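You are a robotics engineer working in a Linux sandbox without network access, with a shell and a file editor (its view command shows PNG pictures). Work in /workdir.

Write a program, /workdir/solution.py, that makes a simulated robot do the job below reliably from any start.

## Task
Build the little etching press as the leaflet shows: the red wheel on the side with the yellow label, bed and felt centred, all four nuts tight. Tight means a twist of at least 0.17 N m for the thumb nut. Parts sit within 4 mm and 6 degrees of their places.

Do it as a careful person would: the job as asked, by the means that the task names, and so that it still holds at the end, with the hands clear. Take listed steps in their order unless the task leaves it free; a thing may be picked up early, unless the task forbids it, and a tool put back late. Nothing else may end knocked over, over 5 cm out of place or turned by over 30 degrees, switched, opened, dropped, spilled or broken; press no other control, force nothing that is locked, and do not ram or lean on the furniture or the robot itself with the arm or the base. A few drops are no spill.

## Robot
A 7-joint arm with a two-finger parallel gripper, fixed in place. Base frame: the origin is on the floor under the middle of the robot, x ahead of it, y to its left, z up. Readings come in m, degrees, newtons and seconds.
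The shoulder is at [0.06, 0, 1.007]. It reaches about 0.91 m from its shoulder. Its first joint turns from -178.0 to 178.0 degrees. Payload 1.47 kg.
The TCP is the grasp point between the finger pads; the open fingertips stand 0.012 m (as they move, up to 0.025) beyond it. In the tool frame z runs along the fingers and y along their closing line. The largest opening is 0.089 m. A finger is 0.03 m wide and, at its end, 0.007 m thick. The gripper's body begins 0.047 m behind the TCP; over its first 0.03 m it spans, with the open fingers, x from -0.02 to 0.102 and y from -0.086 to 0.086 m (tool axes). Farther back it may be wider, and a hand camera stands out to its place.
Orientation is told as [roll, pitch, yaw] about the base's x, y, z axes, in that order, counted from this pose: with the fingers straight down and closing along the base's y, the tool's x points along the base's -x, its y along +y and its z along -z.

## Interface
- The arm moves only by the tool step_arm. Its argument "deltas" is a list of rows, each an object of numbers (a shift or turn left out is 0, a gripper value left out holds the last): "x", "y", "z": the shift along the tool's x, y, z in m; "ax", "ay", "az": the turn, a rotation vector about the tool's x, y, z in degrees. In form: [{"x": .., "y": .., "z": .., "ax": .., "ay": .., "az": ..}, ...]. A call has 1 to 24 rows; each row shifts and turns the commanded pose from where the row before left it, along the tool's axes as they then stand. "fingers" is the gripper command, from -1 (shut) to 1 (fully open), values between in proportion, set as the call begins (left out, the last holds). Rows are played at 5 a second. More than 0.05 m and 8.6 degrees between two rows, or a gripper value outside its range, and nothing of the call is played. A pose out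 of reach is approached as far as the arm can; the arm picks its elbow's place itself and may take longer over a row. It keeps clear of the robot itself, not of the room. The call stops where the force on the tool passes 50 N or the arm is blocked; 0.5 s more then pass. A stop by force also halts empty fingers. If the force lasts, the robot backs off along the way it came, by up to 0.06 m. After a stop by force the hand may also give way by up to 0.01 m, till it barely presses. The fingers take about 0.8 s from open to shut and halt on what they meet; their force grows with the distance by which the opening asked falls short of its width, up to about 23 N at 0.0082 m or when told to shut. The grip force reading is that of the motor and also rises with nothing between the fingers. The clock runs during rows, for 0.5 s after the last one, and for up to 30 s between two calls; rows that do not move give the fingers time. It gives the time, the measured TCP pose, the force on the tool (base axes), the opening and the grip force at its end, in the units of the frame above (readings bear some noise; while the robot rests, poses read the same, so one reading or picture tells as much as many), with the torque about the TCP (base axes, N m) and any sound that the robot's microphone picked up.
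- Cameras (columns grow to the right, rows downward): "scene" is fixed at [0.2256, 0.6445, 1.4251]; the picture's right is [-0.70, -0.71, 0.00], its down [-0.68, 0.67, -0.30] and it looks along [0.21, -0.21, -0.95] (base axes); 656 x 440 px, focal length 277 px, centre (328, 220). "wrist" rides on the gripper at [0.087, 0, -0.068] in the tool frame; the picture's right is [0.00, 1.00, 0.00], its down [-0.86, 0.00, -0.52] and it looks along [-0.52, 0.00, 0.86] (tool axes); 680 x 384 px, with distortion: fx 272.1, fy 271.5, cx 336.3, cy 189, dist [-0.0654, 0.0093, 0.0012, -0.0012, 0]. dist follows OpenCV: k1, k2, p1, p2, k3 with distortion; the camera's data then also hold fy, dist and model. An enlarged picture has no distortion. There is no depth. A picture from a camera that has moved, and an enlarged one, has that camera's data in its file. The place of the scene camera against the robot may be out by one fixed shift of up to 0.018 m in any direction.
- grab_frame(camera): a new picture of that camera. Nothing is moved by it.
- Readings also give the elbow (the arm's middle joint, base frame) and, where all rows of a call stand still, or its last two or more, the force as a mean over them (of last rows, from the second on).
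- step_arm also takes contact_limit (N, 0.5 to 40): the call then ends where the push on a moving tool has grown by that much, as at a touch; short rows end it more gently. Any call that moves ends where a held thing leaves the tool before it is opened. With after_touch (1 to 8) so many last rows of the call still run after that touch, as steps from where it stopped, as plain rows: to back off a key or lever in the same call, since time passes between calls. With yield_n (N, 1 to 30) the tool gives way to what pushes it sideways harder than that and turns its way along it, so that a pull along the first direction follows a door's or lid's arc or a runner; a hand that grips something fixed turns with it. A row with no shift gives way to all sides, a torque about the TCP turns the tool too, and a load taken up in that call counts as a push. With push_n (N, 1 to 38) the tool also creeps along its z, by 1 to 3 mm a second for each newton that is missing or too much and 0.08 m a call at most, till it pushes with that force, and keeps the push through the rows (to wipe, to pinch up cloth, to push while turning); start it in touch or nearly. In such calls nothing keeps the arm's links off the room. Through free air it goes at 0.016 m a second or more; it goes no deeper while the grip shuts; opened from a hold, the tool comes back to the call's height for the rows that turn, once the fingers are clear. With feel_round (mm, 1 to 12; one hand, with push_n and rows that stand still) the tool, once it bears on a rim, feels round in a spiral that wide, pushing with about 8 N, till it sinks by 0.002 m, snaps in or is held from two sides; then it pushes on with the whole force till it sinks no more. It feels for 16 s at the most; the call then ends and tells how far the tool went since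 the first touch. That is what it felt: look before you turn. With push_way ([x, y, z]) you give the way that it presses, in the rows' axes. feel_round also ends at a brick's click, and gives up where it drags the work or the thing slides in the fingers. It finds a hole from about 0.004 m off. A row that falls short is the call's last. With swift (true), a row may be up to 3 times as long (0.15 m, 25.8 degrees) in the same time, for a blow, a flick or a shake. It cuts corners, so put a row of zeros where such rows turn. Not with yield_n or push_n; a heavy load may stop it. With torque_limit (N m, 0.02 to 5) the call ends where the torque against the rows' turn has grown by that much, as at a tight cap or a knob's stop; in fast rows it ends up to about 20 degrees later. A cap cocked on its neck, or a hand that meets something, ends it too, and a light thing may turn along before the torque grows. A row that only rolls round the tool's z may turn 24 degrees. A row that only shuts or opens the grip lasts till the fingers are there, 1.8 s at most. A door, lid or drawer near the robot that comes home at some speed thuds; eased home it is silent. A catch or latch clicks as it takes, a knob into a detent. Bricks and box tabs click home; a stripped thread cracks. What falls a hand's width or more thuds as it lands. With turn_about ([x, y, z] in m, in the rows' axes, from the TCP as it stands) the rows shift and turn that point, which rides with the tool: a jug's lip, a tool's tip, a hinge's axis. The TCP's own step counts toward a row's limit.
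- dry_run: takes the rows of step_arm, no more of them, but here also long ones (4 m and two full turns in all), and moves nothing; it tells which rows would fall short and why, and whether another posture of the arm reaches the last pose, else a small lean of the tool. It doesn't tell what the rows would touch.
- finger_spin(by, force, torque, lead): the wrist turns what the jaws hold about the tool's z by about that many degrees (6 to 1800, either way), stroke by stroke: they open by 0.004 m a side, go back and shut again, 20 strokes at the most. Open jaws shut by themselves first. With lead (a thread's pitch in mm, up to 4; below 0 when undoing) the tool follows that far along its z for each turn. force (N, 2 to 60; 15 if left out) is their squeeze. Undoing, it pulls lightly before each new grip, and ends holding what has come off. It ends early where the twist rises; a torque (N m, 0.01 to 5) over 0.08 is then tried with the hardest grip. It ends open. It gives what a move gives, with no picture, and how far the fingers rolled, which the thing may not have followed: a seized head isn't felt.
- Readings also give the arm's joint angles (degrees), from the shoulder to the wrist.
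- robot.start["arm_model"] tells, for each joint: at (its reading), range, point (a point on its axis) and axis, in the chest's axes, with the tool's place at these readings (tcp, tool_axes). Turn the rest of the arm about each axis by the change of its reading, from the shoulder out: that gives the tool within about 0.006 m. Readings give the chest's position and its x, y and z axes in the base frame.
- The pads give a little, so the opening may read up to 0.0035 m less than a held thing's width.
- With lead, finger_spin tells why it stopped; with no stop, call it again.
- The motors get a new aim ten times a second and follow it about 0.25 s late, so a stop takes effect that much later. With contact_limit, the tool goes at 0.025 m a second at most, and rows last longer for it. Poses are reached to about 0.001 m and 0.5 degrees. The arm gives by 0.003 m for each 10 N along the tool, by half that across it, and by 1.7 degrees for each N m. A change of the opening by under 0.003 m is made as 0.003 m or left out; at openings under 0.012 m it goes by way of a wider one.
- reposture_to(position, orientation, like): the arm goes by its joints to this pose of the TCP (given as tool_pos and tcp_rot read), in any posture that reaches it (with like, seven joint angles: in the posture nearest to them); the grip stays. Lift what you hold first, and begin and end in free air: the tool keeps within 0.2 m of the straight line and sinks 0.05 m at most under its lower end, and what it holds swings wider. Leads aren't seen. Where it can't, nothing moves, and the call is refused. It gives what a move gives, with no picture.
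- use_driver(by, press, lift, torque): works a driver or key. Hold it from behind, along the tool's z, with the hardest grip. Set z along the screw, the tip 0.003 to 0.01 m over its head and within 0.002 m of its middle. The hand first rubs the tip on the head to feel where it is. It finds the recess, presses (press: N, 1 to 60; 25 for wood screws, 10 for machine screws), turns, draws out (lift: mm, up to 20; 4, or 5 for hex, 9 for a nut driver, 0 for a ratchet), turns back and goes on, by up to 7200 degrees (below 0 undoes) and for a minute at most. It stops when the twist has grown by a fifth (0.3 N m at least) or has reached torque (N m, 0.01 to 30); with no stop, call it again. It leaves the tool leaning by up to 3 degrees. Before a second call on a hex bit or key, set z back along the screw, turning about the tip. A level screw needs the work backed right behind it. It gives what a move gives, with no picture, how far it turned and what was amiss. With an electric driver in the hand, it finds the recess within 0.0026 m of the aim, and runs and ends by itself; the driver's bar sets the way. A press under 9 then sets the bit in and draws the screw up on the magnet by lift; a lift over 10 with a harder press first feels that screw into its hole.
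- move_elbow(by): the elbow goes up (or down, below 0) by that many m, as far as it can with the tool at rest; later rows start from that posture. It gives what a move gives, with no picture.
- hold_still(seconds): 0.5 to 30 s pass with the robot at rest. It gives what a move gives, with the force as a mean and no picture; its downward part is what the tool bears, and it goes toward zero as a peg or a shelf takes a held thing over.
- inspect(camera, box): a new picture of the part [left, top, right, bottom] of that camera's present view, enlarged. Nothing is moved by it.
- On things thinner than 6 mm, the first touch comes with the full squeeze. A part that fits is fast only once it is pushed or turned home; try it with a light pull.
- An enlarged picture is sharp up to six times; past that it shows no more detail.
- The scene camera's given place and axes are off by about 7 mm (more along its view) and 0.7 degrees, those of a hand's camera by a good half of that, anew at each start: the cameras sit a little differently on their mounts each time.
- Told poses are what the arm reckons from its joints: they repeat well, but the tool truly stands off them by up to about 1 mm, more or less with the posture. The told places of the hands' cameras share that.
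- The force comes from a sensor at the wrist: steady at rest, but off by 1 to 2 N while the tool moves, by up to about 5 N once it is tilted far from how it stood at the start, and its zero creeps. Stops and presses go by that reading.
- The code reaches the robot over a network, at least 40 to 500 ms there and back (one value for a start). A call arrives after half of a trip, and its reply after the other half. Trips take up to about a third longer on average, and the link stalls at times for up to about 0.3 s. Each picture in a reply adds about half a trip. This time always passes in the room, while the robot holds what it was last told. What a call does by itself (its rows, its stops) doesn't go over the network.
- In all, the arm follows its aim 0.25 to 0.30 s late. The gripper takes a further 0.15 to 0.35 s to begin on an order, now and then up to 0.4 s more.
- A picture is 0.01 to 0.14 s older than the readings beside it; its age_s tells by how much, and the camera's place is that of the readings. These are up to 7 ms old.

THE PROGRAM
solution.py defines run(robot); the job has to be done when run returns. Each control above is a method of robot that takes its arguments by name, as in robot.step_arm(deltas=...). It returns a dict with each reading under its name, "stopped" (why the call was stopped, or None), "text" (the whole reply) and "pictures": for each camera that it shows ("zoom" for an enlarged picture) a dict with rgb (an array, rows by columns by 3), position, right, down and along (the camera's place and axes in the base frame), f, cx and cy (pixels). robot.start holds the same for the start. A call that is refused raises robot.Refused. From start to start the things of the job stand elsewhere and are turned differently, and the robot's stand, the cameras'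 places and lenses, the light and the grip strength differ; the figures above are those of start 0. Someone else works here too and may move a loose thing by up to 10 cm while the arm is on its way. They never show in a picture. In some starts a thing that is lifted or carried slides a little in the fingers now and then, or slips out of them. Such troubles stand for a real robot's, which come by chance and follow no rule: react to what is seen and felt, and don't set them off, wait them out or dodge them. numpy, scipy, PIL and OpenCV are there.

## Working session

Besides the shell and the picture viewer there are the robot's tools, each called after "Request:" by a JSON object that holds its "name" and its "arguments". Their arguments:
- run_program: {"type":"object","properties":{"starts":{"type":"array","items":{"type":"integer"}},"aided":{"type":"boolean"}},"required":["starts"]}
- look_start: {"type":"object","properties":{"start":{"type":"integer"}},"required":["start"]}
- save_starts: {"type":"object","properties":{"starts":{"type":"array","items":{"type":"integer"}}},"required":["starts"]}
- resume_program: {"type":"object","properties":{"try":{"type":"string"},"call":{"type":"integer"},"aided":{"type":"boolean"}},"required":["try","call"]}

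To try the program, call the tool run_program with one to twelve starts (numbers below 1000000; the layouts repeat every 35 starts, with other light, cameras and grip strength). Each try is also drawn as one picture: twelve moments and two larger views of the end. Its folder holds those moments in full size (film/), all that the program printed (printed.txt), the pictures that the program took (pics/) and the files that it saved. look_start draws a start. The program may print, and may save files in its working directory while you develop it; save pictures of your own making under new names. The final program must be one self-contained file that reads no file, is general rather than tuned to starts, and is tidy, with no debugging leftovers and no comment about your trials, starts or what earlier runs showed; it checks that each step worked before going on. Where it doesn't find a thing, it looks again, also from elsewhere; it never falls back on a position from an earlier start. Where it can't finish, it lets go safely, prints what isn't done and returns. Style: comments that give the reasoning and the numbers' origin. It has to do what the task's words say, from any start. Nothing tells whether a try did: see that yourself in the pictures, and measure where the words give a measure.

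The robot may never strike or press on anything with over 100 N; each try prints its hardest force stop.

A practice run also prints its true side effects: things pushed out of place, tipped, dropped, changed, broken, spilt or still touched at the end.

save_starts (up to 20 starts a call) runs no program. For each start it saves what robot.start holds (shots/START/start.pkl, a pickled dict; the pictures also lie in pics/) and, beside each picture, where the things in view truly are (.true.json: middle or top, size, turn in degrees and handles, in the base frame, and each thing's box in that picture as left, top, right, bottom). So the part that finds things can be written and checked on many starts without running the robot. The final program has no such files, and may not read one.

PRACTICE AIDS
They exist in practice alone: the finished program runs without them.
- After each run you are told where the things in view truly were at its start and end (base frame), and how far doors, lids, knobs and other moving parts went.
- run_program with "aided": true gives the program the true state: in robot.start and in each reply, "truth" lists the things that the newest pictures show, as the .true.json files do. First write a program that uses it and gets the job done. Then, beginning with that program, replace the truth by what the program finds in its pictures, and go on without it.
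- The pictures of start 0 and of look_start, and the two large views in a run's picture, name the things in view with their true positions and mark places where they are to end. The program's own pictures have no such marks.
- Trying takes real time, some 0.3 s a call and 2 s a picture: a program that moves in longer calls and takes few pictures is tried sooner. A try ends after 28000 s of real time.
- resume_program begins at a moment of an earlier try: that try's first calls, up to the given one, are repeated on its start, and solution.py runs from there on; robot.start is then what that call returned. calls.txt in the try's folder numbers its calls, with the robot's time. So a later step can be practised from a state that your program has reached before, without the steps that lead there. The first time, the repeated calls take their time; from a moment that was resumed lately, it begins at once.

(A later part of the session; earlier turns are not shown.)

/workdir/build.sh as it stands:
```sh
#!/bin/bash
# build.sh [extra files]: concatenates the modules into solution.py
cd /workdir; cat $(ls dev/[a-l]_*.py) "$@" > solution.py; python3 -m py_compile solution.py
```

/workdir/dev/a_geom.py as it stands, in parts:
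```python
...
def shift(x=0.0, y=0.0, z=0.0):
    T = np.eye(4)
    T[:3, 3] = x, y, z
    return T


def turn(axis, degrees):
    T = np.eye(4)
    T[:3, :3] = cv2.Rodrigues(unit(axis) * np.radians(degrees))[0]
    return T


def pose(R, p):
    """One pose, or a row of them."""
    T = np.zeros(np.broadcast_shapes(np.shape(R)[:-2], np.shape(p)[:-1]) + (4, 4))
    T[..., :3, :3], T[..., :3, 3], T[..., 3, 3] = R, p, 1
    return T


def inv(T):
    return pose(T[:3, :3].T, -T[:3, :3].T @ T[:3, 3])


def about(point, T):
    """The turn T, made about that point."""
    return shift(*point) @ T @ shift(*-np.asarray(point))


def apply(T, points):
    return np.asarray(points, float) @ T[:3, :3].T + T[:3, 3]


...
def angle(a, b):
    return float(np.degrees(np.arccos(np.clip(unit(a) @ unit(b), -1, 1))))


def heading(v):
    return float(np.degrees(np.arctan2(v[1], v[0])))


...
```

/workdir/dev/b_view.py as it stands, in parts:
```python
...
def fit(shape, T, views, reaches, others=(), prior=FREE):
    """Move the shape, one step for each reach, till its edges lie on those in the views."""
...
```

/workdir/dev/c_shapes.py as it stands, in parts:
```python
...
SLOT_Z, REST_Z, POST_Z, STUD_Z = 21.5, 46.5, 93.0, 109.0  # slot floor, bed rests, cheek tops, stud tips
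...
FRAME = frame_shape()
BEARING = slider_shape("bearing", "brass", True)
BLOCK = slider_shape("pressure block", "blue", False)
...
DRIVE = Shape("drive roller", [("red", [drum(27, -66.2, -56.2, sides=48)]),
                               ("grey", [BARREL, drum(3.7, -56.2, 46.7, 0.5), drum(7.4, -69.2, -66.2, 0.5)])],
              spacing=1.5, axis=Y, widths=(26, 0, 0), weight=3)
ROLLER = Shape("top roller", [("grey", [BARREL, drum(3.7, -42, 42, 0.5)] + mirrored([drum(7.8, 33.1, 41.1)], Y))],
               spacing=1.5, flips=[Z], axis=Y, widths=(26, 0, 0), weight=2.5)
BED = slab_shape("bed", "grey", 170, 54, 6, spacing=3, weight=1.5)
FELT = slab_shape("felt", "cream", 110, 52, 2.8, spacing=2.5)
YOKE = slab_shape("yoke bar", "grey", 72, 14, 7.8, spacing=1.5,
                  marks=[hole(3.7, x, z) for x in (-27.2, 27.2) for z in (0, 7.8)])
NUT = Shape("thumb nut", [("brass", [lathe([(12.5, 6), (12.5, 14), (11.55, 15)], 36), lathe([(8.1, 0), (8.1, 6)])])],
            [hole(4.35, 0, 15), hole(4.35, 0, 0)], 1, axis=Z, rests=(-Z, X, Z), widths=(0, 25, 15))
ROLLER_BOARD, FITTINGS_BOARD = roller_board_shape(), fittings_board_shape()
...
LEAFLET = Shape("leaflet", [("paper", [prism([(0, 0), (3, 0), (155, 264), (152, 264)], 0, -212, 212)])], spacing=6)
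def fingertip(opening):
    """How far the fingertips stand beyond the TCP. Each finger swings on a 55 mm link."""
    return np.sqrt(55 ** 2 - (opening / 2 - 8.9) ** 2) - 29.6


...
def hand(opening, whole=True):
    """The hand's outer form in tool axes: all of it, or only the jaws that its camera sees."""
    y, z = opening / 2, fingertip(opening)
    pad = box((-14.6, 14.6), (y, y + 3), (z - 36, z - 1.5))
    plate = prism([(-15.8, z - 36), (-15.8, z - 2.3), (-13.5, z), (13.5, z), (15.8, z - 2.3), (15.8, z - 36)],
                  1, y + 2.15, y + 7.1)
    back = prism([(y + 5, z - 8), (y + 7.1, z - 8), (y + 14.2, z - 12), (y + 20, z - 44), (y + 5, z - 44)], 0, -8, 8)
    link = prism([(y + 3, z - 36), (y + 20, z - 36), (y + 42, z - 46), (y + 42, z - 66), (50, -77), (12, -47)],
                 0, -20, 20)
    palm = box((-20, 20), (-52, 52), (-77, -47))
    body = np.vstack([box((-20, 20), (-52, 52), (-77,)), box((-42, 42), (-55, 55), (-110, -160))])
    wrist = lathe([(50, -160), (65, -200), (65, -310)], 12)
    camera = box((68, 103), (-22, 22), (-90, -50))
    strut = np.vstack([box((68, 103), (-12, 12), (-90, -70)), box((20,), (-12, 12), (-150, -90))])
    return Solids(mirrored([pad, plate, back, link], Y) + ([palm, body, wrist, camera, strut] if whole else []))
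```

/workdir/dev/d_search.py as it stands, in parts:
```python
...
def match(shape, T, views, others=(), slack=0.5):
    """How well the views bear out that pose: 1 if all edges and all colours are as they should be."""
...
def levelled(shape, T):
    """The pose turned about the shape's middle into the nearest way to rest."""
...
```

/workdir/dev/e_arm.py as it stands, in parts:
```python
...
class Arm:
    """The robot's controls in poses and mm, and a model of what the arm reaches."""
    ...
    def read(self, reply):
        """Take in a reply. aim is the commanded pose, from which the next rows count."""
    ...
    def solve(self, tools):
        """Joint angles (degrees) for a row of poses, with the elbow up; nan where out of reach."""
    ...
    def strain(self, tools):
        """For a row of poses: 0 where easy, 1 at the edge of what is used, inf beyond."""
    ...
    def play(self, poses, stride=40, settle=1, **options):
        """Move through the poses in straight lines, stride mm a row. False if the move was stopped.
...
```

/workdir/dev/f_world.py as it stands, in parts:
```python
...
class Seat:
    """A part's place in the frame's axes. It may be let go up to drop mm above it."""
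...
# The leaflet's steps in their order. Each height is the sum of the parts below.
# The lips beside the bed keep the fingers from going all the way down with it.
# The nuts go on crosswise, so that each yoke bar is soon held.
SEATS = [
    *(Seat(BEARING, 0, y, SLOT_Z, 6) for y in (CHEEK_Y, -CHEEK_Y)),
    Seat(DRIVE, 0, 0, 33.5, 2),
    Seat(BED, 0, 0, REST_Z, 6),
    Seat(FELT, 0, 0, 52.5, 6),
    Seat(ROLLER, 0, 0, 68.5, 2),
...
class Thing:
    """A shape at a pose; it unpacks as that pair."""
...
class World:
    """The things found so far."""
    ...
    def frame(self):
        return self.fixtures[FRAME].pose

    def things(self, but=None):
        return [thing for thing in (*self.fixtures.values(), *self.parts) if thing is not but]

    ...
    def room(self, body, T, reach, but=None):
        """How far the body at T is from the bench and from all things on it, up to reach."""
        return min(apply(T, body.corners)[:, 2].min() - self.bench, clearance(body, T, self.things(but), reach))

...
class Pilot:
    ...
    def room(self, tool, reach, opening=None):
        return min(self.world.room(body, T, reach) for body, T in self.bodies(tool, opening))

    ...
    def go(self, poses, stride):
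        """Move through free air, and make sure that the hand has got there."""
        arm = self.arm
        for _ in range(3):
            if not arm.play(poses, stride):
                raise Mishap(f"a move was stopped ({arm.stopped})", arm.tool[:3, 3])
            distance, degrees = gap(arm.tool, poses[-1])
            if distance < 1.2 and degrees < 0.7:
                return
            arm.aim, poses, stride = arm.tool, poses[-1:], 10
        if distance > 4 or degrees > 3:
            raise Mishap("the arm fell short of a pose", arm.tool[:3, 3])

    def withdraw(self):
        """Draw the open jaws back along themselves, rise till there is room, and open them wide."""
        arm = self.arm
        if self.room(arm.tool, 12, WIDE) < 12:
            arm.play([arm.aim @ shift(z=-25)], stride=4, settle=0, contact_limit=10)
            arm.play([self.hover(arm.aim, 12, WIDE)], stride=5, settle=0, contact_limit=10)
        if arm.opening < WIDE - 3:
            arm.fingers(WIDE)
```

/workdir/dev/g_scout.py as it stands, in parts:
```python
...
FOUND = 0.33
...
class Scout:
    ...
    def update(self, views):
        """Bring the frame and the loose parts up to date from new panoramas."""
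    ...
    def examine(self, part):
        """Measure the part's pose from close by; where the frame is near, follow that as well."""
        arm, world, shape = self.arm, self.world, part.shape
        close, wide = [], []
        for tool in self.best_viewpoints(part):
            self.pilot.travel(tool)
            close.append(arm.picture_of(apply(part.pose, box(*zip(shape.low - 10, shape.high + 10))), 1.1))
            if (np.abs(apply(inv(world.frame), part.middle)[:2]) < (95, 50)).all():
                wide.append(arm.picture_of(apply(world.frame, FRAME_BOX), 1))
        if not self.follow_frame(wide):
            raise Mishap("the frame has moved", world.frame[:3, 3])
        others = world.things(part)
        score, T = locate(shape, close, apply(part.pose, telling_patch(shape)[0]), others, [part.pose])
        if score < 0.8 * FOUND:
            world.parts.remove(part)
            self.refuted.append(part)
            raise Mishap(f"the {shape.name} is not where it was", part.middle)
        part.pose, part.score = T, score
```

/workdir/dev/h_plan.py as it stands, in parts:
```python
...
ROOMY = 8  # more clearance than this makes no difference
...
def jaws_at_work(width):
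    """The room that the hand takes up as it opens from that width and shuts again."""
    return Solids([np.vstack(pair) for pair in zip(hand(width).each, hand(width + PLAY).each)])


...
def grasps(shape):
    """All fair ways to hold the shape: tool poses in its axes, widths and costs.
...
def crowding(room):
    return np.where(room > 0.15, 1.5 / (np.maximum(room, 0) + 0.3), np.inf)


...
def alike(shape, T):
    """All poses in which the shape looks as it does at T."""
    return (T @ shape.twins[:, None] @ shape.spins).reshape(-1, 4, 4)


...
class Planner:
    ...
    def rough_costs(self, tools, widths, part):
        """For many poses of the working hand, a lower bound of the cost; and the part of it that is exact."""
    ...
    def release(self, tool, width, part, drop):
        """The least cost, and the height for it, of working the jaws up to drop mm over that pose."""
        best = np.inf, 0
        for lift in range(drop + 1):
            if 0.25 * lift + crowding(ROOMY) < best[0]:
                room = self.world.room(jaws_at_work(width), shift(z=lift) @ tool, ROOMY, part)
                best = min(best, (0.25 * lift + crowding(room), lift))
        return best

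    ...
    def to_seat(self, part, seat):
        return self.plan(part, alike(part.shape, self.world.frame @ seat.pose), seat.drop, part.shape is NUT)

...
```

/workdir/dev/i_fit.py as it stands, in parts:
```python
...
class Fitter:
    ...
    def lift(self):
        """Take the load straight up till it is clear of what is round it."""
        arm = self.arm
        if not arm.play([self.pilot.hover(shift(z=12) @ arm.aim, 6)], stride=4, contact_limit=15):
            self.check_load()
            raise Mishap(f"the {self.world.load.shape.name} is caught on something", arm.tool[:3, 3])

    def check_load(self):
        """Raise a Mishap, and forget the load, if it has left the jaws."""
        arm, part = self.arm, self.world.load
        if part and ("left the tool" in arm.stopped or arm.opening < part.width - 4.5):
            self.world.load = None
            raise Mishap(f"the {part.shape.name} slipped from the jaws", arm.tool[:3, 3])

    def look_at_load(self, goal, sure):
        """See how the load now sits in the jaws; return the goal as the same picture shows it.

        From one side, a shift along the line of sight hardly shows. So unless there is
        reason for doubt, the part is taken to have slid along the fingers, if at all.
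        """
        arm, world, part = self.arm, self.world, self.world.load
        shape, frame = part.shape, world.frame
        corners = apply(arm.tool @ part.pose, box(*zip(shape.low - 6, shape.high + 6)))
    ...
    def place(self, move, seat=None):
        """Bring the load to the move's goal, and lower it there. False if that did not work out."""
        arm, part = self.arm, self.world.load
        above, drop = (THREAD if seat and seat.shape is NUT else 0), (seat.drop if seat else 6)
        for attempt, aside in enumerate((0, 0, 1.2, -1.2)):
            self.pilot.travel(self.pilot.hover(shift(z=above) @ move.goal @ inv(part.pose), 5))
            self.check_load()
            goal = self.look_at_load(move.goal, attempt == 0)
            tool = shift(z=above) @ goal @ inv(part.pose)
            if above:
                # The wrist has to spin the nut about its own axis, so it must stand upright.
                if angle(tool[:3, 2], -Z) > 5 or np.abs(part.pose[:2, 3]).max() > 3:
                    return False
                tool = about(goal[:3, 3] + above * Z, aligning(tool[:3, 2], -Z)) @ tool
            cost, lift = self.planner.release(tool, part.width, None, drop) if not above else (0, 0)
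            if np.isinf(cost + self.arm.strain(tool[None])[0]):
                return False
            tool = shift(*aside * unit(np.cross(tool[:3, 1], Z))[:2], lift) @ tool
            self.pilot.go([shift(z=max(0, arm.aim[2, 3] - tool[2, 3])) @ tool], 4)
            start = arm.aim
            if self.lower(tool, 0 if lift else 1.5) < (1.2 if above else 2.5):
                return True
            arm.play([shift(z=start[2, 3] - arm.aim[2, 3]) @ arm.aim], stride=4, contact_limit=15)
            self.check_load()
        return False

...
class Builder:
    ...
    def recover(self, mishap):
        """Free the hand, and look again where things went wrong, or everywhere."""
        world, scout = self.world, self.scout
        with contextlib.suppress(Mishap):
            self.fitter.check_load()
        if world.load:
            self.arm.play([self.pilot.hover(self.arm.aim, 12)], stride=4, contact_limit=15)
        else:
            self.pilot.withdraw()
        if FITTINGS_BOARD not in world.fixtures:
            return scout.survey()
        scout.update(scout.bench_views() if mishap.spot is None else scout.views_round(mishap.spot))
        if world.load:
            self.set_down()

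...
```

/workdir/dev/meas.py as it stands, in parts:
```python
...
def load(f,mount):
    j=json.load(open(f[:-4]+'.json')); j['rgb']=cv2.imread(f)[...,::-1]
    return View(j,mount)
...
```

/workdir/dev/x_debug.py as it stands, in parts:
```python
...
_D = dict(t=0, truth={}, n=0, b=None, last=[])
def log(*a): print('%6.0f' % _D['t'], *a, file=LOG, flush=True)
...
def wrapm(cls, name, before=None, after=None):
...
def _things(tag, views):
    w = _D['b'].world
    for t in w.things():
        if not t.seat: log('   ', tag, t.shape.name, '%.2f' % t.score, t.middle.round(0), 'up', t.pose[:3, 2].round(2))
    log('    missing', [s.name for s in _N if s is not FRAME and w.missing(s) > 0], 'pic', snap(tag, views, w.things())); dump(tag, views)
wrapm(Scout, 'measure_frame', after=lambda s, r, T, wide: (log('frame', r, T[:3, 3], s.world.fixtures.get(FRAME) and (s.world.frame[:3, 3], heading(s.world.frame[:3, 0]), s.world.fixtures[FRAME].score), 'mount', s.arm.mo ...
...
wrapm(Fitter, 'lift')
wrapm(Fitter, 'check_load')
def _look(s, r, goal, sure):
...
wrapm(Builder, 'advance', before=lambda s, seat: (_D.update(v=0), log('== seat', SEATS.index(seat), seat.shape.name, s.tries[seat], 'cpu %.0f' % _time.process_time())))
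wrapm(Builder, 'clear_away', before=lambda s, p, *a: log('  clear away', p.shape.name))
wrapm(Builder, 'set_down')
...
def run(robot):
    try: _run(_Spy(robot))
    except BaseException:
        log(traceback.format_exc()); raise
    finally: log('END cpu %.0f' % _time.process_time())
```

```bash
cd /workdir && python3 - <<'E'
import re
def sub(f,a,b,n=1):
    s=open(f).read(); assert s.count(a)>=1,(f,a); open(f,'w').write(s.replace(a,b) if n==0 else s.replace(a,b,n))
sub('dev/c_shapes.py','(50, -77), (12, -47)]','(50, -77), (0, -47)]')
sub('dev/f_world.py','*(Seat(BEARING, 0, y, SLOT_Z, 6)','*(Seat(BEARING, 0, y, SLOT_Z, 12)')
sub('dev/f_world.py','''# The lips beside the bed keep the fingers from going all the way down with it.
''','''# The slot is deeper than the fingers are long, so a bearing slides the last bit by
# itself; and the lips beside the bed keep the fingers from going all the way down.
''')
sub('dev/h_plan.py','if 0.25 * lift + crowding(ROOMY) < best[0]:','if 0.12 * lift + crowding(ROOMY) < best[0]:')
sub('dev/h_plan.py','(0.25 * lift + crowding(room), lift)','(0.12 * lift + crowding(room), lift)')
# check_load moves to the pilot
s=open('dev/i_fit.py').read()
i=s.index('    def check_load(self):'); j=s.index('    def look_at_load(')
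body=s[i:j]; s=s[:i]+s[j:]
s=s.replace('self.fitter.check_load()','self.pilot.check_load()').replace('self.check_load()','self.pilot.check_load()')
open('dev/i_fit.py','w').write(s)
sub('dev/f_world.py','''    def withdraw(self):''',body+'''    def withdraw(self):''')
sub('dev/f_world.py','''            if not arm.play(poses, stride):
                raise''','''            arm.play(poses, stride)
            self.check_load()
            if arm.stopped:
                raise''')
sub('dev/i_fit.py','''(part.pose), 5))
            self.pilot.check_load()
''','''(part.pose), 5))
''')
sub('dev/x_debug.py',"wrapm(Fitter, 'check_load')","wrapm(Pilot, 'check_load')")
sub('dev/g_scout.py','''        if score < 0.8 * FOUND:
            world.parts.remove(part)
            self.refuted''','''        # Upside down a part may have much the same outline, so that is given a fair try.
        upset = fit(shape, T @ about(shape.middle, turn(X, 180)), close, (1, 0.7, 0.5, 0.4), others)
        if match(shape, upset, close, others, 0.25) > match(shape, T, close, others, 0.25):
            T = upset
        if score < 0.8 * FOUND:
            world.parts.remove(part)
            self.refuted''')
sub('dev/x_debug.py',"""wrapm(Builder, 'clear_away'""","""class Abort(BaseException): pass
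def _guard(s, seat):
    if s.tries[seat] > 7 or _D.get('fail', 0) > 1 or _D['t'] > 4200: raise Abort()
wrapm(Builder, 'advance', before=_guard)
wrapm(Fitter, 'place', after=lambda s, r, *a: r or _D.update(fail=_D.get('fail', 0) + 1))
wrapm(Builder, 'clear_away'""")
sub('dev/x_debug.py',"""    except BaseException:""","""    except Abort: log('ABORT')
    except BaseException:""")
sub('dev/x_debug.py',"""        if not t.seat: log('   ', tag""","""        if not t.seat and (tag == 'survey' or id(t) not in _D.get('ids', ())): log('   ', tag""")
sub('dev/x_debug.py',"""    log('    missing',""","""    _D['ids'] = {id(t): t for t in w.things()}
    log('    missing',""")
E
cat > dev/t11.py <<'E'
exec(open('/workdir/dev/sv.py').read())
np.set_printoptions(suppress=True,precision=1,linewidth=200)
for s in range(20):
    L={}
    for f in glob.glob(f'shots/{s}/pics/*.true.json'):
        d=json.load(open(f)); d=d if isinstance(d,list) else d.get('things',d)
        for t in d: L[(t['name'],tuple(np.round(t['centre'],2)))]=t
    print(s,' '.join('%s:%d/z%d'%(k[0].split()[-1][:4],1000*np.hypot(t['centre'][0]-.06,t['centre'][1]),1000*t['centre'][2]) for k,t in sorted(L.items()) if np.hypot(t['centre'][0]-.06,t['centre'][1])>.66 or 'frame' in k[0]))
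E
python3 dev/t11.py; python3 dev/t10.py 0 12 2>&1 | tail -32
```

```text
0 pad:703/z758 bed:756/z760 fram:593/z795 boar:682/z756
1 bed:706/z760 fram:586/z795 bloc:700/z748
2 fram:413/z795
3 fram:525/z795 leaf:701/z873
4 fram:523/z795
5 bed:679/z760 fram:525/z795
6 fram:529/z795
7 bed:674/z760 fram:540/z795 leaf:712/z873 bloc:660/z748
8 fram:433/z795
9 bed:742/z760 fram:590/z795 bloc:687/z748
10 fram:486/z795
11 fram:428/z795
12 bed:667/z760 fram:488/z795
13 bed:706/z760 fram:545/z795 leaf:721/z873
14 bear:687/z751 bed:726/z760 fram:592/z795 bloc:716/z748 nut:772/z747
15 bed:678/z760 fram:489/z795
16 bed:688/z760 fram:557/z795 nut:721/z747
17 pad:673/z758 bed:752/z760 fram:643/z795 bloc:689/z756 bloc:709/z748 nut:762/z747 bar:701/z761 bar:732/z761
18 bed:699/z760 fram:505/z795 leaf:712/z873
19 pad:679/z758 bed:743/z760 fram:580/z795
drive roller 8108 1.02 0.1
bed 14256 1.02 0.2
felt 14678 1.02 0.2
top roller 8176 1.02 0.1
bearing 11902 1.11 0.2
pressure block 11864 1.13 0.2
yoke bar 7876 1.02 0.1
thumb nut 7500 1.02 0.1
0 bearing c4.0 w17 tip[-2.5  0.   8.3] lean 0 0 lift 12 3.3
0 bearing c3.9 w17 tip[-0.   0.   8.3] lean 0 0 lift 12 3.4
0 drive roller c3.6 w26 tip[0.  0.9 7.7] lean 7 7 lift 0 0.6
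0 bed c9.0 w54 tip[74.5  0.   0.8] lean 14 15 lift 6 0.7
   aside None 0.8
0 felt None 0.8
0 top roller c2.6 w26 tip[ 0.  10.   7.4] lean 0 0 lift 0 0.2
0 pressure block c2.1 w17 tip[0.  0.  6.8] lean 0 0 lift 1 0.6
0 pressure block c2.1 w17 tip[0.  0.  6.8] lean 0 0 lift 1 0.6
0 yoke bar c2.7 w14 tip[0.  0.  1.5] lean 0 0 lift 1 1.0
0 yoke bar c2.8 w14 tip[0.  0.  1.5] lean 0 0 lift 1 0.9
0 thumb nut c1.7 w25 tip[0. 0. 5.] lean 0 0 lift 0 0.0
0 thumb nut c1.7 w25 tip[0. 0. 5.] lean 0 0 lift 0 0.0
0 thumb nut c1.7 w25 tip[0. 0. 5.] lean 0 0 lift 0 0.0
0 thumb nut c1.6 w25 tip[0. 0. 5.] lean 0 0 lift 0 0.0
Traceback (most recent call last):
  File "/workdir/dev/t10.py", line 13, in <module>
    for sh,T in zip((FRAME,LEAFLET,ROLLER_BOARD,FITTINGS_BOARD),G[s]): w.fixtures[sh]=Thing(sh,T)
                                                                ~^^^
KeyError: 12
```

```bash
cd /workdir && cat > dev/t12.py <<'E'
exec(open('/workdir/dev/sv.py').read())
np.set_printoptions(suppress=True,precision=1,linewidth=200)
P=pickle.load(open('dev/poses.pkl','rb')); G=pickle.load(open('dev/big.pkl','rb'))
N={'drive roller':DRIVE,'press bed':BED,'felt pad':FELT,'top roller':ROLLER,'brass bearing':BEARING,'pressure block':BLOCK,'yoke bar':YOKE,'thumb nut':NUT}
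class R: start=pickle.load(open('shots/0/start.pkl','rb'))
s=0
arm=Arm(R); w=World(); pl=Planner(arm,w)
for sh,T in zip((FRAME,LEAFLET,ROLLER_BOARD,FITTINGS_BOARD),G[s]): w.fixtures[sh]=Thing(sh,T)
w.bench=w.frame[2,3]; w.parts=[Thing(N[n],T) for n,T in P[s] if n in N]
f=[p for p in w.parts if p.shape is FELT][0]; f.pose=levelled(FELT,f.pose)
print(f.middle,heading(f.pose[:3,0]),heading(f.middle-arm.shoulder), w.fixtures[ROLLER_BOARD].pose[:3,3], apply(inv(w.fixtures[ROLLER_BOARD].pose),f.middle))
w.parts=[f]
tools,widths,costs=grasps(FELT)
T=f.pose@tools
ok=(T[:,2,2]<-0.8)&(costs<5)
T=T[ok]; 
r,p=pl.rough_costs(T[:,None],widths[ok],f)
k=np.argsort(r[:,0]+costs[ok])[:10]
for i in k: print(r[i],p[i],costs[ok][i],apply(tools[ok][i],[0,0,fingertip(52)]),angle(T[i,:3,2],-Z),arm.solve(T[i:i+1]), w.room(jaws_at_work(52),T[i],8,f))
for seat in SEATS[:4]: 
    t=Thing(seat.shape,w.frame@seat.pose); t.seat=seat; w.parts.append(t)
print(pl.to_seat(f,SEATS[4]))
goals=alike(FELT,w.frame@SEATS[4].pose)
for i in k:
    for g in goals:
        print(np.round([w.room(jaws_at_work(52),shift(z=l)@g@tools[ok][i],8,f) for l in (0,3,6)],1), arm.strain((g@tools[ok][i])[None]),end=' | ')
    print()
E
python3 dev/t12.py
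```

```text
[132.7 699.2 757.8] -62.22115902839204 84.06662678634657 [191.5 668.7 740.4] [-63.1 -20.2  17.5]
[0.9] [0.3] 1.465554039400035 [-3.6  0.  -2.4] 15.000000000000094 [[ 81.8  50.4   0.3  78.2  13.3  39.9 -45.1]] 1.5349197
[0.7] [0.3] 1.6780277561906742 [ 7.   0.  -3.1] 7.500000000000061 [[ 82.4  53.1   0.1  71.    5.6  49.8 -38.7]] 3.1561508
[0.8] [0.4] 1.6323413951037737 [ 1.9  0.  -3. ] 7.500000000000061 [[ 82.7  54.1   0.1  69.2   5.5  50.6 -38.3]] 3.2289867
[0.8] [0.3] 1.6840537245644767 [ 4.5  0.  -3.1] 7.500000000000061 [[ 82.5  53.6   0.1  70.1   5.5  50.2 -38.5]] 3.1407032
[0.7] [0.3] 1.7461536573386311 [ 9.5  0.  -3.2] 7.500000000000061 [[ 82.3  52.6   0.1  71.9   5.6  49.5 -38.9]] 2.9922218
[1.2] [0.4] 1.3094935908852938 [-0.8  0.  -4.4] 7.500000000000061 [[ 82.8  54.8   0.1  68.2   5.4  50.9 -38.2]] 1.6667824
[0.9] [0.3] 1.553391684233967 [-1.   0.  -2.5] 15.000000000000094 [[ 81.7  50.    0.3  79.   13.4  39.6 -45.4]] 2.0463362
[1.1] [0.4] 1.3676019140536015 [ 1.7  0.  -4.5] 7.500000000000061 [[ 82.7  54.3   0.1  69.1   5.5  50.5 -38.3]] 1.7759304
[1.1] [0.3] 1.4193142435143042 [ 4.3  0.  -4.5] 7.500000000000061 [[ 82.5  53.8   0.1  70.1   5.5  50.1 -38.5]] 1.6841965
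[1.1] [0.3] 1.4784740738803968 [ 6.8  0.  -4.6] 7.500000000000061 [[ 82.4  53.3   0.1  71.    5.6  49.7 -38.7]] 1.6689777
Move(cost=np.float64(6.295713473541753), start=array([[  0.5,   0.9,  -0. , 132.7],
       [ -0.9,   0.5,  -0. , 699.2],
       [ -0. ,   0. ,   1. , 756.4],
       [  0. ,   0. ,   0. ,   1. ]]), grasp=array([[-1. ,  0. , -0.1, 55.3],
       [ 0. ,  1. ,  0. ,  0. ],
       [ 0.1,  0. , -1. , 19.3],
       [ 0. ,  0. ,  0. ,  1. ]]), width=np.int64(52), goal=array([[ -0.7,  -0.7,  -0. , 364.9],
       [  0.7,  -0.7,  -0. , 510. ],
       [  0. ,  -0. ,   1. , 793. ],
       [  0. ,   0. ,   0. ,   1. ]]), lift=5)
[-10.8  -8.   -6.4] [0.] | [-280.5 -277.5 -274.5] [inf] | [-280.5 -277.5 -274.5] [inf] | [-10.7  -8.2  -6.4] [0.] | 
[-10.5 -10.2  -9.8] [0.] | [-279.9 -276.9 -273.9] [inf] | [-279.9 -276.9 -273.9] [inf] | [-10.5 -10.2  -9.8] [0.] | 
[-9.2 -6.6 -6. ] [0.] | [-280. -277. -274.] [inf] | [-280. -277. -274.] [inf] | [-9.3 -6.5 -6. ] [0.] | 
[-9.3 -7.8 -7.7] [0.] | [-280. -277. -274.] [inf] | [-280. -277. -274.] [inf] | [-9.3 -7.7 -7.6] [0.] | 
[-13.  -12.7 -12.3] [0.] | [-279.9 -276.9 -273.9] [inf] | [-279.8 -276.8 -273.8] [inf] | [-13.  -12.7 -12.3] [0.] | 
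[-10.6  -7.8  -5. ] [0.] | [-278.6 -275.6 -272.6] [inf] | [-278.6 -275.6 -272.6] [inf] | [-10.5  -7.9  -5.2] [0.] | 
[-10.5  -9.7  -8.9] [0.] | [-280.4 -277.4 -274.4] [inf] | [-280.4 -277.4 -274.4] [inf] | [-10.5  -9.7  -8.9] [0.] | 
[-10.6  -7.7  -6. ] [0.] | [-278.5 -275.5 -272.5] [inf] | [-278.5 -275.5 -272.5] [inf] | [-10.6  -7.8  -6. ] [0.] | 
[-10.4  -7.8  -7.7] [0.] | [-278.5 -275.5 -272.5] [inf] | [-278.5 -275.5 -272.5] [inf] | [-10.5  -7.9  -7.6] [0.] | 
[-10.5 -10.2  -9.8] [0.] | [-278.4 -275.4 -272.4] [inf] | [-278.4 -275.4 -272.4] [inf] | [-10.6 -10.2  -9.8] [0.] | 
```

```bash
cd /workdir && ./build.sh dev/x_debug.py
```

```text
(no output)
```

Request:
{"name": "run_program", "arguments": {"starts": [0,10,11,12,15], "aided": true}}

```text
start 0: the program ran to its end; ended at 2137 s after 601 calls; force stops 0; side effects: none; picture: runs/012_start0/film.png
truly, at the start (base frame, m): press frame middle [0.364, 0.51, 0.795], turned 133.0 degrees; drive roller middle [0.233, 0.589, 0.778], turned -45.0 degrees; press bed middle [0.217, 0.74, 0.76], turned -45.0 degrees; felt pad middle [0.131, 0.7, 0.758], turned -62.0 degrees; top roller middle [0.144, 0.613, 0.761], turned -31.0 degrees; brass bearing middle [0.46, 0.431, 0.748], turned -36.0 degrees; pressure block middle [0.486, 0.374, 0.756], turned -68.0 degrees; yoke bar middle [0.547, 0.41, 0.761], turned -45.0 degrees; brass bearing middle [0.519, 0.344, 0.756], turned -45.0 degrees; pressure block middle [0.628, 0.199, 0.748], turned -163.0 degrees; yoke bar middle [0.622, 0.335, 0.761], turned -45.0 degrees; thumb nut middle [0.434, 0.336, 0.755], turned -45.0 degrees; thumb nut middle [0.467, 0.278, 0.755], turned 97.0 degrees; thumb nut middle [0.514, 0.249, 0.755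], turned -4.0 degrees; thumb nut middle [0.586, 0.224, 0.755], turned 79.0 degrees; roller board middle [0.189, 0.67, 0.756], turned -45.0 degrees
truly, at the end (base frame, m): press frame middle [0.364, 0.51, 0.795], turned 133.0 degrees; drive roller middle [0.371, 0.516, 0.774], turned 133.0 degrees; press bed middle [0.363, 0.51, 0.79], turned -46.0 degrees; felt pad middle [0.364, 0.51, 0.794], turned -47.0 degrees; top roller middle [0.364, 0.511, 0.809], turned -46.0 degrees; brass bearing middle [0.337, 0.484, 0.77], turned -47.0 degrees; pressure block middle [0.337, 0.485, 0.824], turned 134.0 degrees; yoke bar middle [0.337, 0.484, 0.837], turned -47.0 degrees; brass bearing middle [0.391, 0.536, 0.77], turned -47.0 degrees; pressure block middle [0.39, 0.535, 0.824], turned 133.0 degrees; yoke bar middle [0.39, 0.536, 0.837], turned -47.0 degrees; thumb nut middle [0.318, 0.504, 0.849], turned 158.0 degrees; thumb nut middle [0.409, 0.516, 0.849], turned -56.0 degrees; thumb nut middle [0.372, 0.555, 0.849], turned 11.0 degrees; thumb nut middle [0.355, 0.465, 0.849], turned -83.0 degrees; press leaflet middle [0.525, 0.652, 0.873], turned -45.0 degrees
Looking again: the bearing slipped from the jaws.
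The press is built.

start 10: the program ran to its end; ended at 1976 s after 600 calls; force stops 0; side effects: none; picture: runs/012_start10/film.png
truly, at the start (base frame, m): press frame middle [0.508, 0.19, 0.795], turned -93.0 degrees; drive roller middle [0.431, 0.348, 0.778], turned -87.0 degrees; press bed middle [0.52, 0.471, 0.76], turned -87.0 degrees; felt pad middle [0.414, 0.495, 0.758], turned -87.0 degrees; top roller middle [0.419, 0.403, 0.77], turned -87.0 degrees; brass bearing middle [0.433, -0.043, 0.756], turned 173.0 degrees; pressure block middle [0.574, -0.045, 0.748], turned -70.0 degrees; yoke bar middle [0.527, 0.003, 0.761], turned -90.0 degrees; brass bearing middle [0.485, -0.101, 0.756], turned -159.0 degrees; pressure block middle [0.512, -0.213, 0.748], turned 27.0 degrees; yoke bar middle [0.527, -0.103, 0.761], turned -90.0 degrees; thumb nut middle [0.373, 0.067, 0.751], turned -35.0 degrees; thumb nut middle [0.395, -0.023, 0.755], turned -90.0 degrees; thumb nut middle [0.395, -0.077, 0.755], turned -90.0 degrees; thumb nut middle [0.428, -0.222, 0.747], turned 45.0 degrees; roller board middle [0.452, 0.437, 0.756], turned -87.0 degrees
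truly, at the end (base frame, m): press frame middle [0.508, 0.19, 0.795], turned -93.0 degrees; drive roller middle [0.497, 0.19, 0.774], turned -93.0 degrees; press bed middle [0.508, 0.189, 0.79], turned -92.0 degrees; felt pad middle [0.507, 0.19, 0.794], turned -92.0 degrees; top roller middle [0.508, 0.189, 0.809], turned -93.0 degrees; brass bearing middle [0.545, 0.188, 0.77], turned 87.0 degrees; pressure block middle [0.472, 0.191, 0.824], turned 87.0 degrees; yoke bar middle [0.545, 0.188, 0.837], turned -92.0 degrees; brass bearing middle [0.471, 0.191, 0.77], turned 87.0 degrees; pressure block middle [0.545, 0.188, 0.824], turned 87.0 degrees; yoke bar middle [0.472, 0.191, 0.837], turned 88.0 degrees; thumb nut middle [0.544, 0.161, 0.849], turned 111.0 degrees; thumb nut middle [0.472, 0.218, 0.849], turned -81.0 degrees; thumb nut middle [0.47, 0.165, 0.849], turned -77.0 degrees; thumb nut middle [0.546, 0.215, 0.849], turned 93.0 degrees; press leaflet middle [0.682, 0.19, 0.873], turned -90.0 degrees
Looking again: no way was found to take the felt.
The press is built.

start 11: the program ran to its end; ended at 2056 s after 810 calls; force stops 0; side effects: none; picture: runs/012_start11/film.png
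truly, at the start (base frame, m): press frame middle [0.248, 0.385, 0.795], turned 124.0 degrees; drive roller middle [0.121, 0.476, 0.778], turned -47.0 degrees; press bed middle [0.11, 0.627, 0.76], turned -47.0 degrees; felt pad middle [0.013, 0.577, 0.758], turned -47.0 degrees; top roller middle [0.076, 0.51, 0.77], turned -47.0 degrees; brass bearing middle [0.353, 0.283, 0.756], turned -19.0 degrees; pressure block middle [0.45, 0.201, 0.756], turned -45.0 degrees; yoke bar middle [0.441, 0.304, 0.761], turned -45.0 degrees; brass bearing middle [0.421, 0.264, 0.756], turned -37.0 degrees; pressure block middle [0.458, 0.126, 0.756], turned 105.0 degrees; yoke bar middle [0.516, 0.229, 0.761], turned -45.0 degrees; thumb nut middle [0.322, 0.251, 0.755], turned 18.0 degrees; thumb nut middle [0.337, 0.191, 0.755], turned -180.0 degrees; thumb nut middle [0.417, 0.148, 0.755], turned 30.0 degrees; thumb nut middle [0.64, 0.199, 0.747], turned 65.0 degrees; roller board middle [0.079, 0.557, 0.756], turned -47.0 degrees
truly, at the end (base frame, m): press frame middle [0.248, 0.385, 0.795], turned 125.0 degrees; drive roller middle [0.258, 0.393, 0.774], turned 124.0 degrees; press bed middle [0.249, 0.384, 0.79], turned -56.0 degrees; felt pad middle [0.247, 0.387, 0.794], turned -55.0 degrees; top roller middle [0.248, 0.385, 0.809], turned -55.0 degrees; pressure block middle [0.217, 0.364, 0.824], turned -55.0 degrees; yoke bar middle [0.218, 0.365, 0.837], turned 125.0 degrees; pressure block middle [0.278, 0.406, 0.824], turned 125.0 degrees; yoke bar middle [0.279, 0.406, 0.837], turned 125.0 degrees; thumb nut middle [0.202, 0.387, 0.849], turned 51.0 degrees; thumb nut middle [0.294, 0.384, 0.849], turned 27.0 degrees; thumb nut middle [0.263, 0.429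, 0.849], turned -119.0 degrees; thumb nut middle [0.64, 0.199, 0.747], turned 65.0 degrees; press leaflet middle [0.429, 0.535, 0.873], turned -43.0 degrees; roller board middle [0.079, 0.557, 0.756], turned -47.0 degrees; fittings board middle [0.429, 0.217, 0.748], turned -45.0 degrees
Looking again: the yoke bar slipped from the jaws.
Looking again: no way was found to take the thumb nut.
Looking again: no way was found to take the thumb nut.
Looking again: no way was found to take the thumb nut.
Looking again: no way was found to take the thumb nut.
Looking again: no way was found to take the thumb nut.
Looking again: no way was found to take the thumb nut.
Looking again: no way was found to take the thumb nut.
Looking again: no way was found to take the thumb nut.
Looking again: no way was found to take the thumb nut.
Looking again: the frame has moved.

start 12: the program did not end by itself; ended at 69 s after 50 calls; force stops 0; side effects: none; picture: runs/012_start12/film.png
truly, at the start (base frame, m): press frame middle [0.296, 0.428, 0.795], turned -4.0 degrees; drive roller middle [0.158, 0.512, 0.778], turned -43.0 degrees; press bed middle [0.139, 0.663, 0.76], turned -43.0 degrees; felt pad middle [0.045, 0.608, 0.758], turned -43.0 degrees; top roller middle [0.112, 0.545, 0.77], turned -43.0 degrees; brass bearing middle [0.421, 0.319, 0.756], turned -73.0 degrees; pressure block middle [0.485, 0.236, 0.756], turned -45.0 degrees; yoke bar middle [0.477, 0.339, 0.761], turned -45.0 degrees; brass bearing middle [0.448, 0.273, 0.756], turned -45.0 degrees; pressure block middle [0.639, 0.224, 0.748], turned 153.0 degrees; yoke bar middle [0.552, 0.264, 0.761], turned -45.0 degrees; thumb nut middle [0.364, 0.266, 0.755], turned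 -45.0 degrees; thumb nut middle [0.393, 0.213, 0.755], turned -52.0 degrees; thumb nut middle [0.44, 0.189, 0.755], turned -45.0 degrees; thumb nut middle [0.538, 0.119, 0.747], turned 123.0 degrees; fittings board middle [0.465, 0.252, 0.748], turned -45.0 degrees
truly, at the end (base frame, m): press frame middle [0.296, 0.428, 0.795], turned -4.0 degrees; drive roller middle [0.158, 0.512, 0.778], turned -43.0 degrees; press bed middle [0.139, 0.663, 0.76], turned -43.0 degrees; felt pad middle [0.045, 0.608, 0.758], turned -43.0 degrees; top roller middle [0.112, 0.545, 0.77], turned -43.0 degrees; brass bearing middle [0.421, 0.319, 0.756], turned -73.0 degrees; pressure block middle [0.485, 0.236, 0.756], turned -45.0 degrees; yoke bar middle [0.477, 0.339, 0.761], turned -45.0 degrees; brass bearing middle [0.448, 0.273, 0.756], turned -45.0 degrees; pressure block middle [0.639, 0.224, 0.748], turned 153.0 degrees; yoke bar middle [0.552, 0.264, 0.761], turned -45.0 degrees; thumb nut middle [0.364, 0.266, 0.755], turned -45.0 degrees; thumb nut middle [0.393, 0.213, 0.755], turned -52.0 degrees; thumb nut middle [0.44, 0.189, 0.755], turned -45.0 degrees; thumb nut middle [0.538, 0.119, 0.747], turned 123.0 degrees; roller board middle [0.112, 0.592, 0.756], turned -43.0 degrees

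start 15: the program ran to its end; ended at 1091 s after 527 calls; force stops 0; side effects: none; picture: runs/012_start15/film.png
truly, at the start (base frame, m): press frame middle [0.303, 0.425, 0.795], turned -60.0 degrees; drive roller middle [0.167, 0.523, 0.778], turned -43.0 degrees; press bed middle [0.145, 0.673, 0.76], turned -43.0 degrees; felt pad middle [0.052, 0.616, 0.758], turned -43.0 degrees; top roller middle [0.058, 0.553, 0.761], turned -132.0 degrees; brass bearing middle [0.412, 0.31, 0.756], turned -45.0 degrees; pressure block middle [0.505, 0.256, 0.756], turned 152.0 degrees; yoke bar middle [0.477, 0.339, 0.761], turned -45.0 degrees; brass bearing middle [0.448, 0.273, 0.756], turned -45.0 degrees; pressure block middle [0.612, 0.181, 0.748], turned 61.0 degrees; yoke bar middle [0.552, 0.264, 0.761], turned -45.0 degrees; thumb nut middle [0.348, 0.267, 0.755], turned 164.0 degrees; thumb nut middle [0.402, 0.228, 0.755], turned -45.0 degrees; thumb nut middle [0.454, 0.206, 0.755], turned 140.0 degrees; thumb nut middle [0.516, 0.199, 0.755], turned 18.0 degrees; fittings board middle [0.465, 0.252, 0.748], turned -45.0 degrees
truly, at the end (base frame, m): press frame middle [0.303, 0.425, 0.795], turned -60.0 degrees; drive roller middle [0.294, 0.42, 0.774], turned -60.0 degrees; press bed middle [0.304, 0.425, 0.79], turned 120.0 degrees; felt pad middle [0.303, 0.425, 0.794], turned 120.0 degrees; top roller middle [0.304, 0.426, 0.809], turned 120.0 degrees; brass bearing middle [0.335, 0.444, 0.77], turned 120.0 degrees; pressure block middle [0.335, 0.443, 0.824], turned -60.0 degrees; yoke bar middle [0.477, 0.339, 0.761], turned -45.0 degrees; brass bearing middle [0.271, 0.407, 0.77], turned -60.0 degrees; pressure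 block middle [0.612, 0.181, 0.748], turned 61.0 degrees; yoke bar middle [0.552, 0.264, 0.761], turned -45.0 degrees; thumb nut middle [0.348, 0.267, 0.755], turned 164.0 degrees; thumb nut middle [0.402, 0.228, 0.755], turned -45.0 degrees; thumb nut middle [0.454, 0.206, 0.755], turned 140.0 degrees; thumb nut middle [0.516, 0.199, 0.755], turned 18.0 degrees; roller board middle [0.12, 0.601, 0.756], turned -43.0 degrees
Looking again: the bed slipped from the jaws.
Looking again: a pressure block is missing.
Looking again: a pressure block is missing.
Looking again: a pressure block is missing.
Looking again: a pressure block is missing.
Looking again: a pressure block is missing.
Looking again: a pressure block is missing.
Looking again: a pressure block is missing.
```

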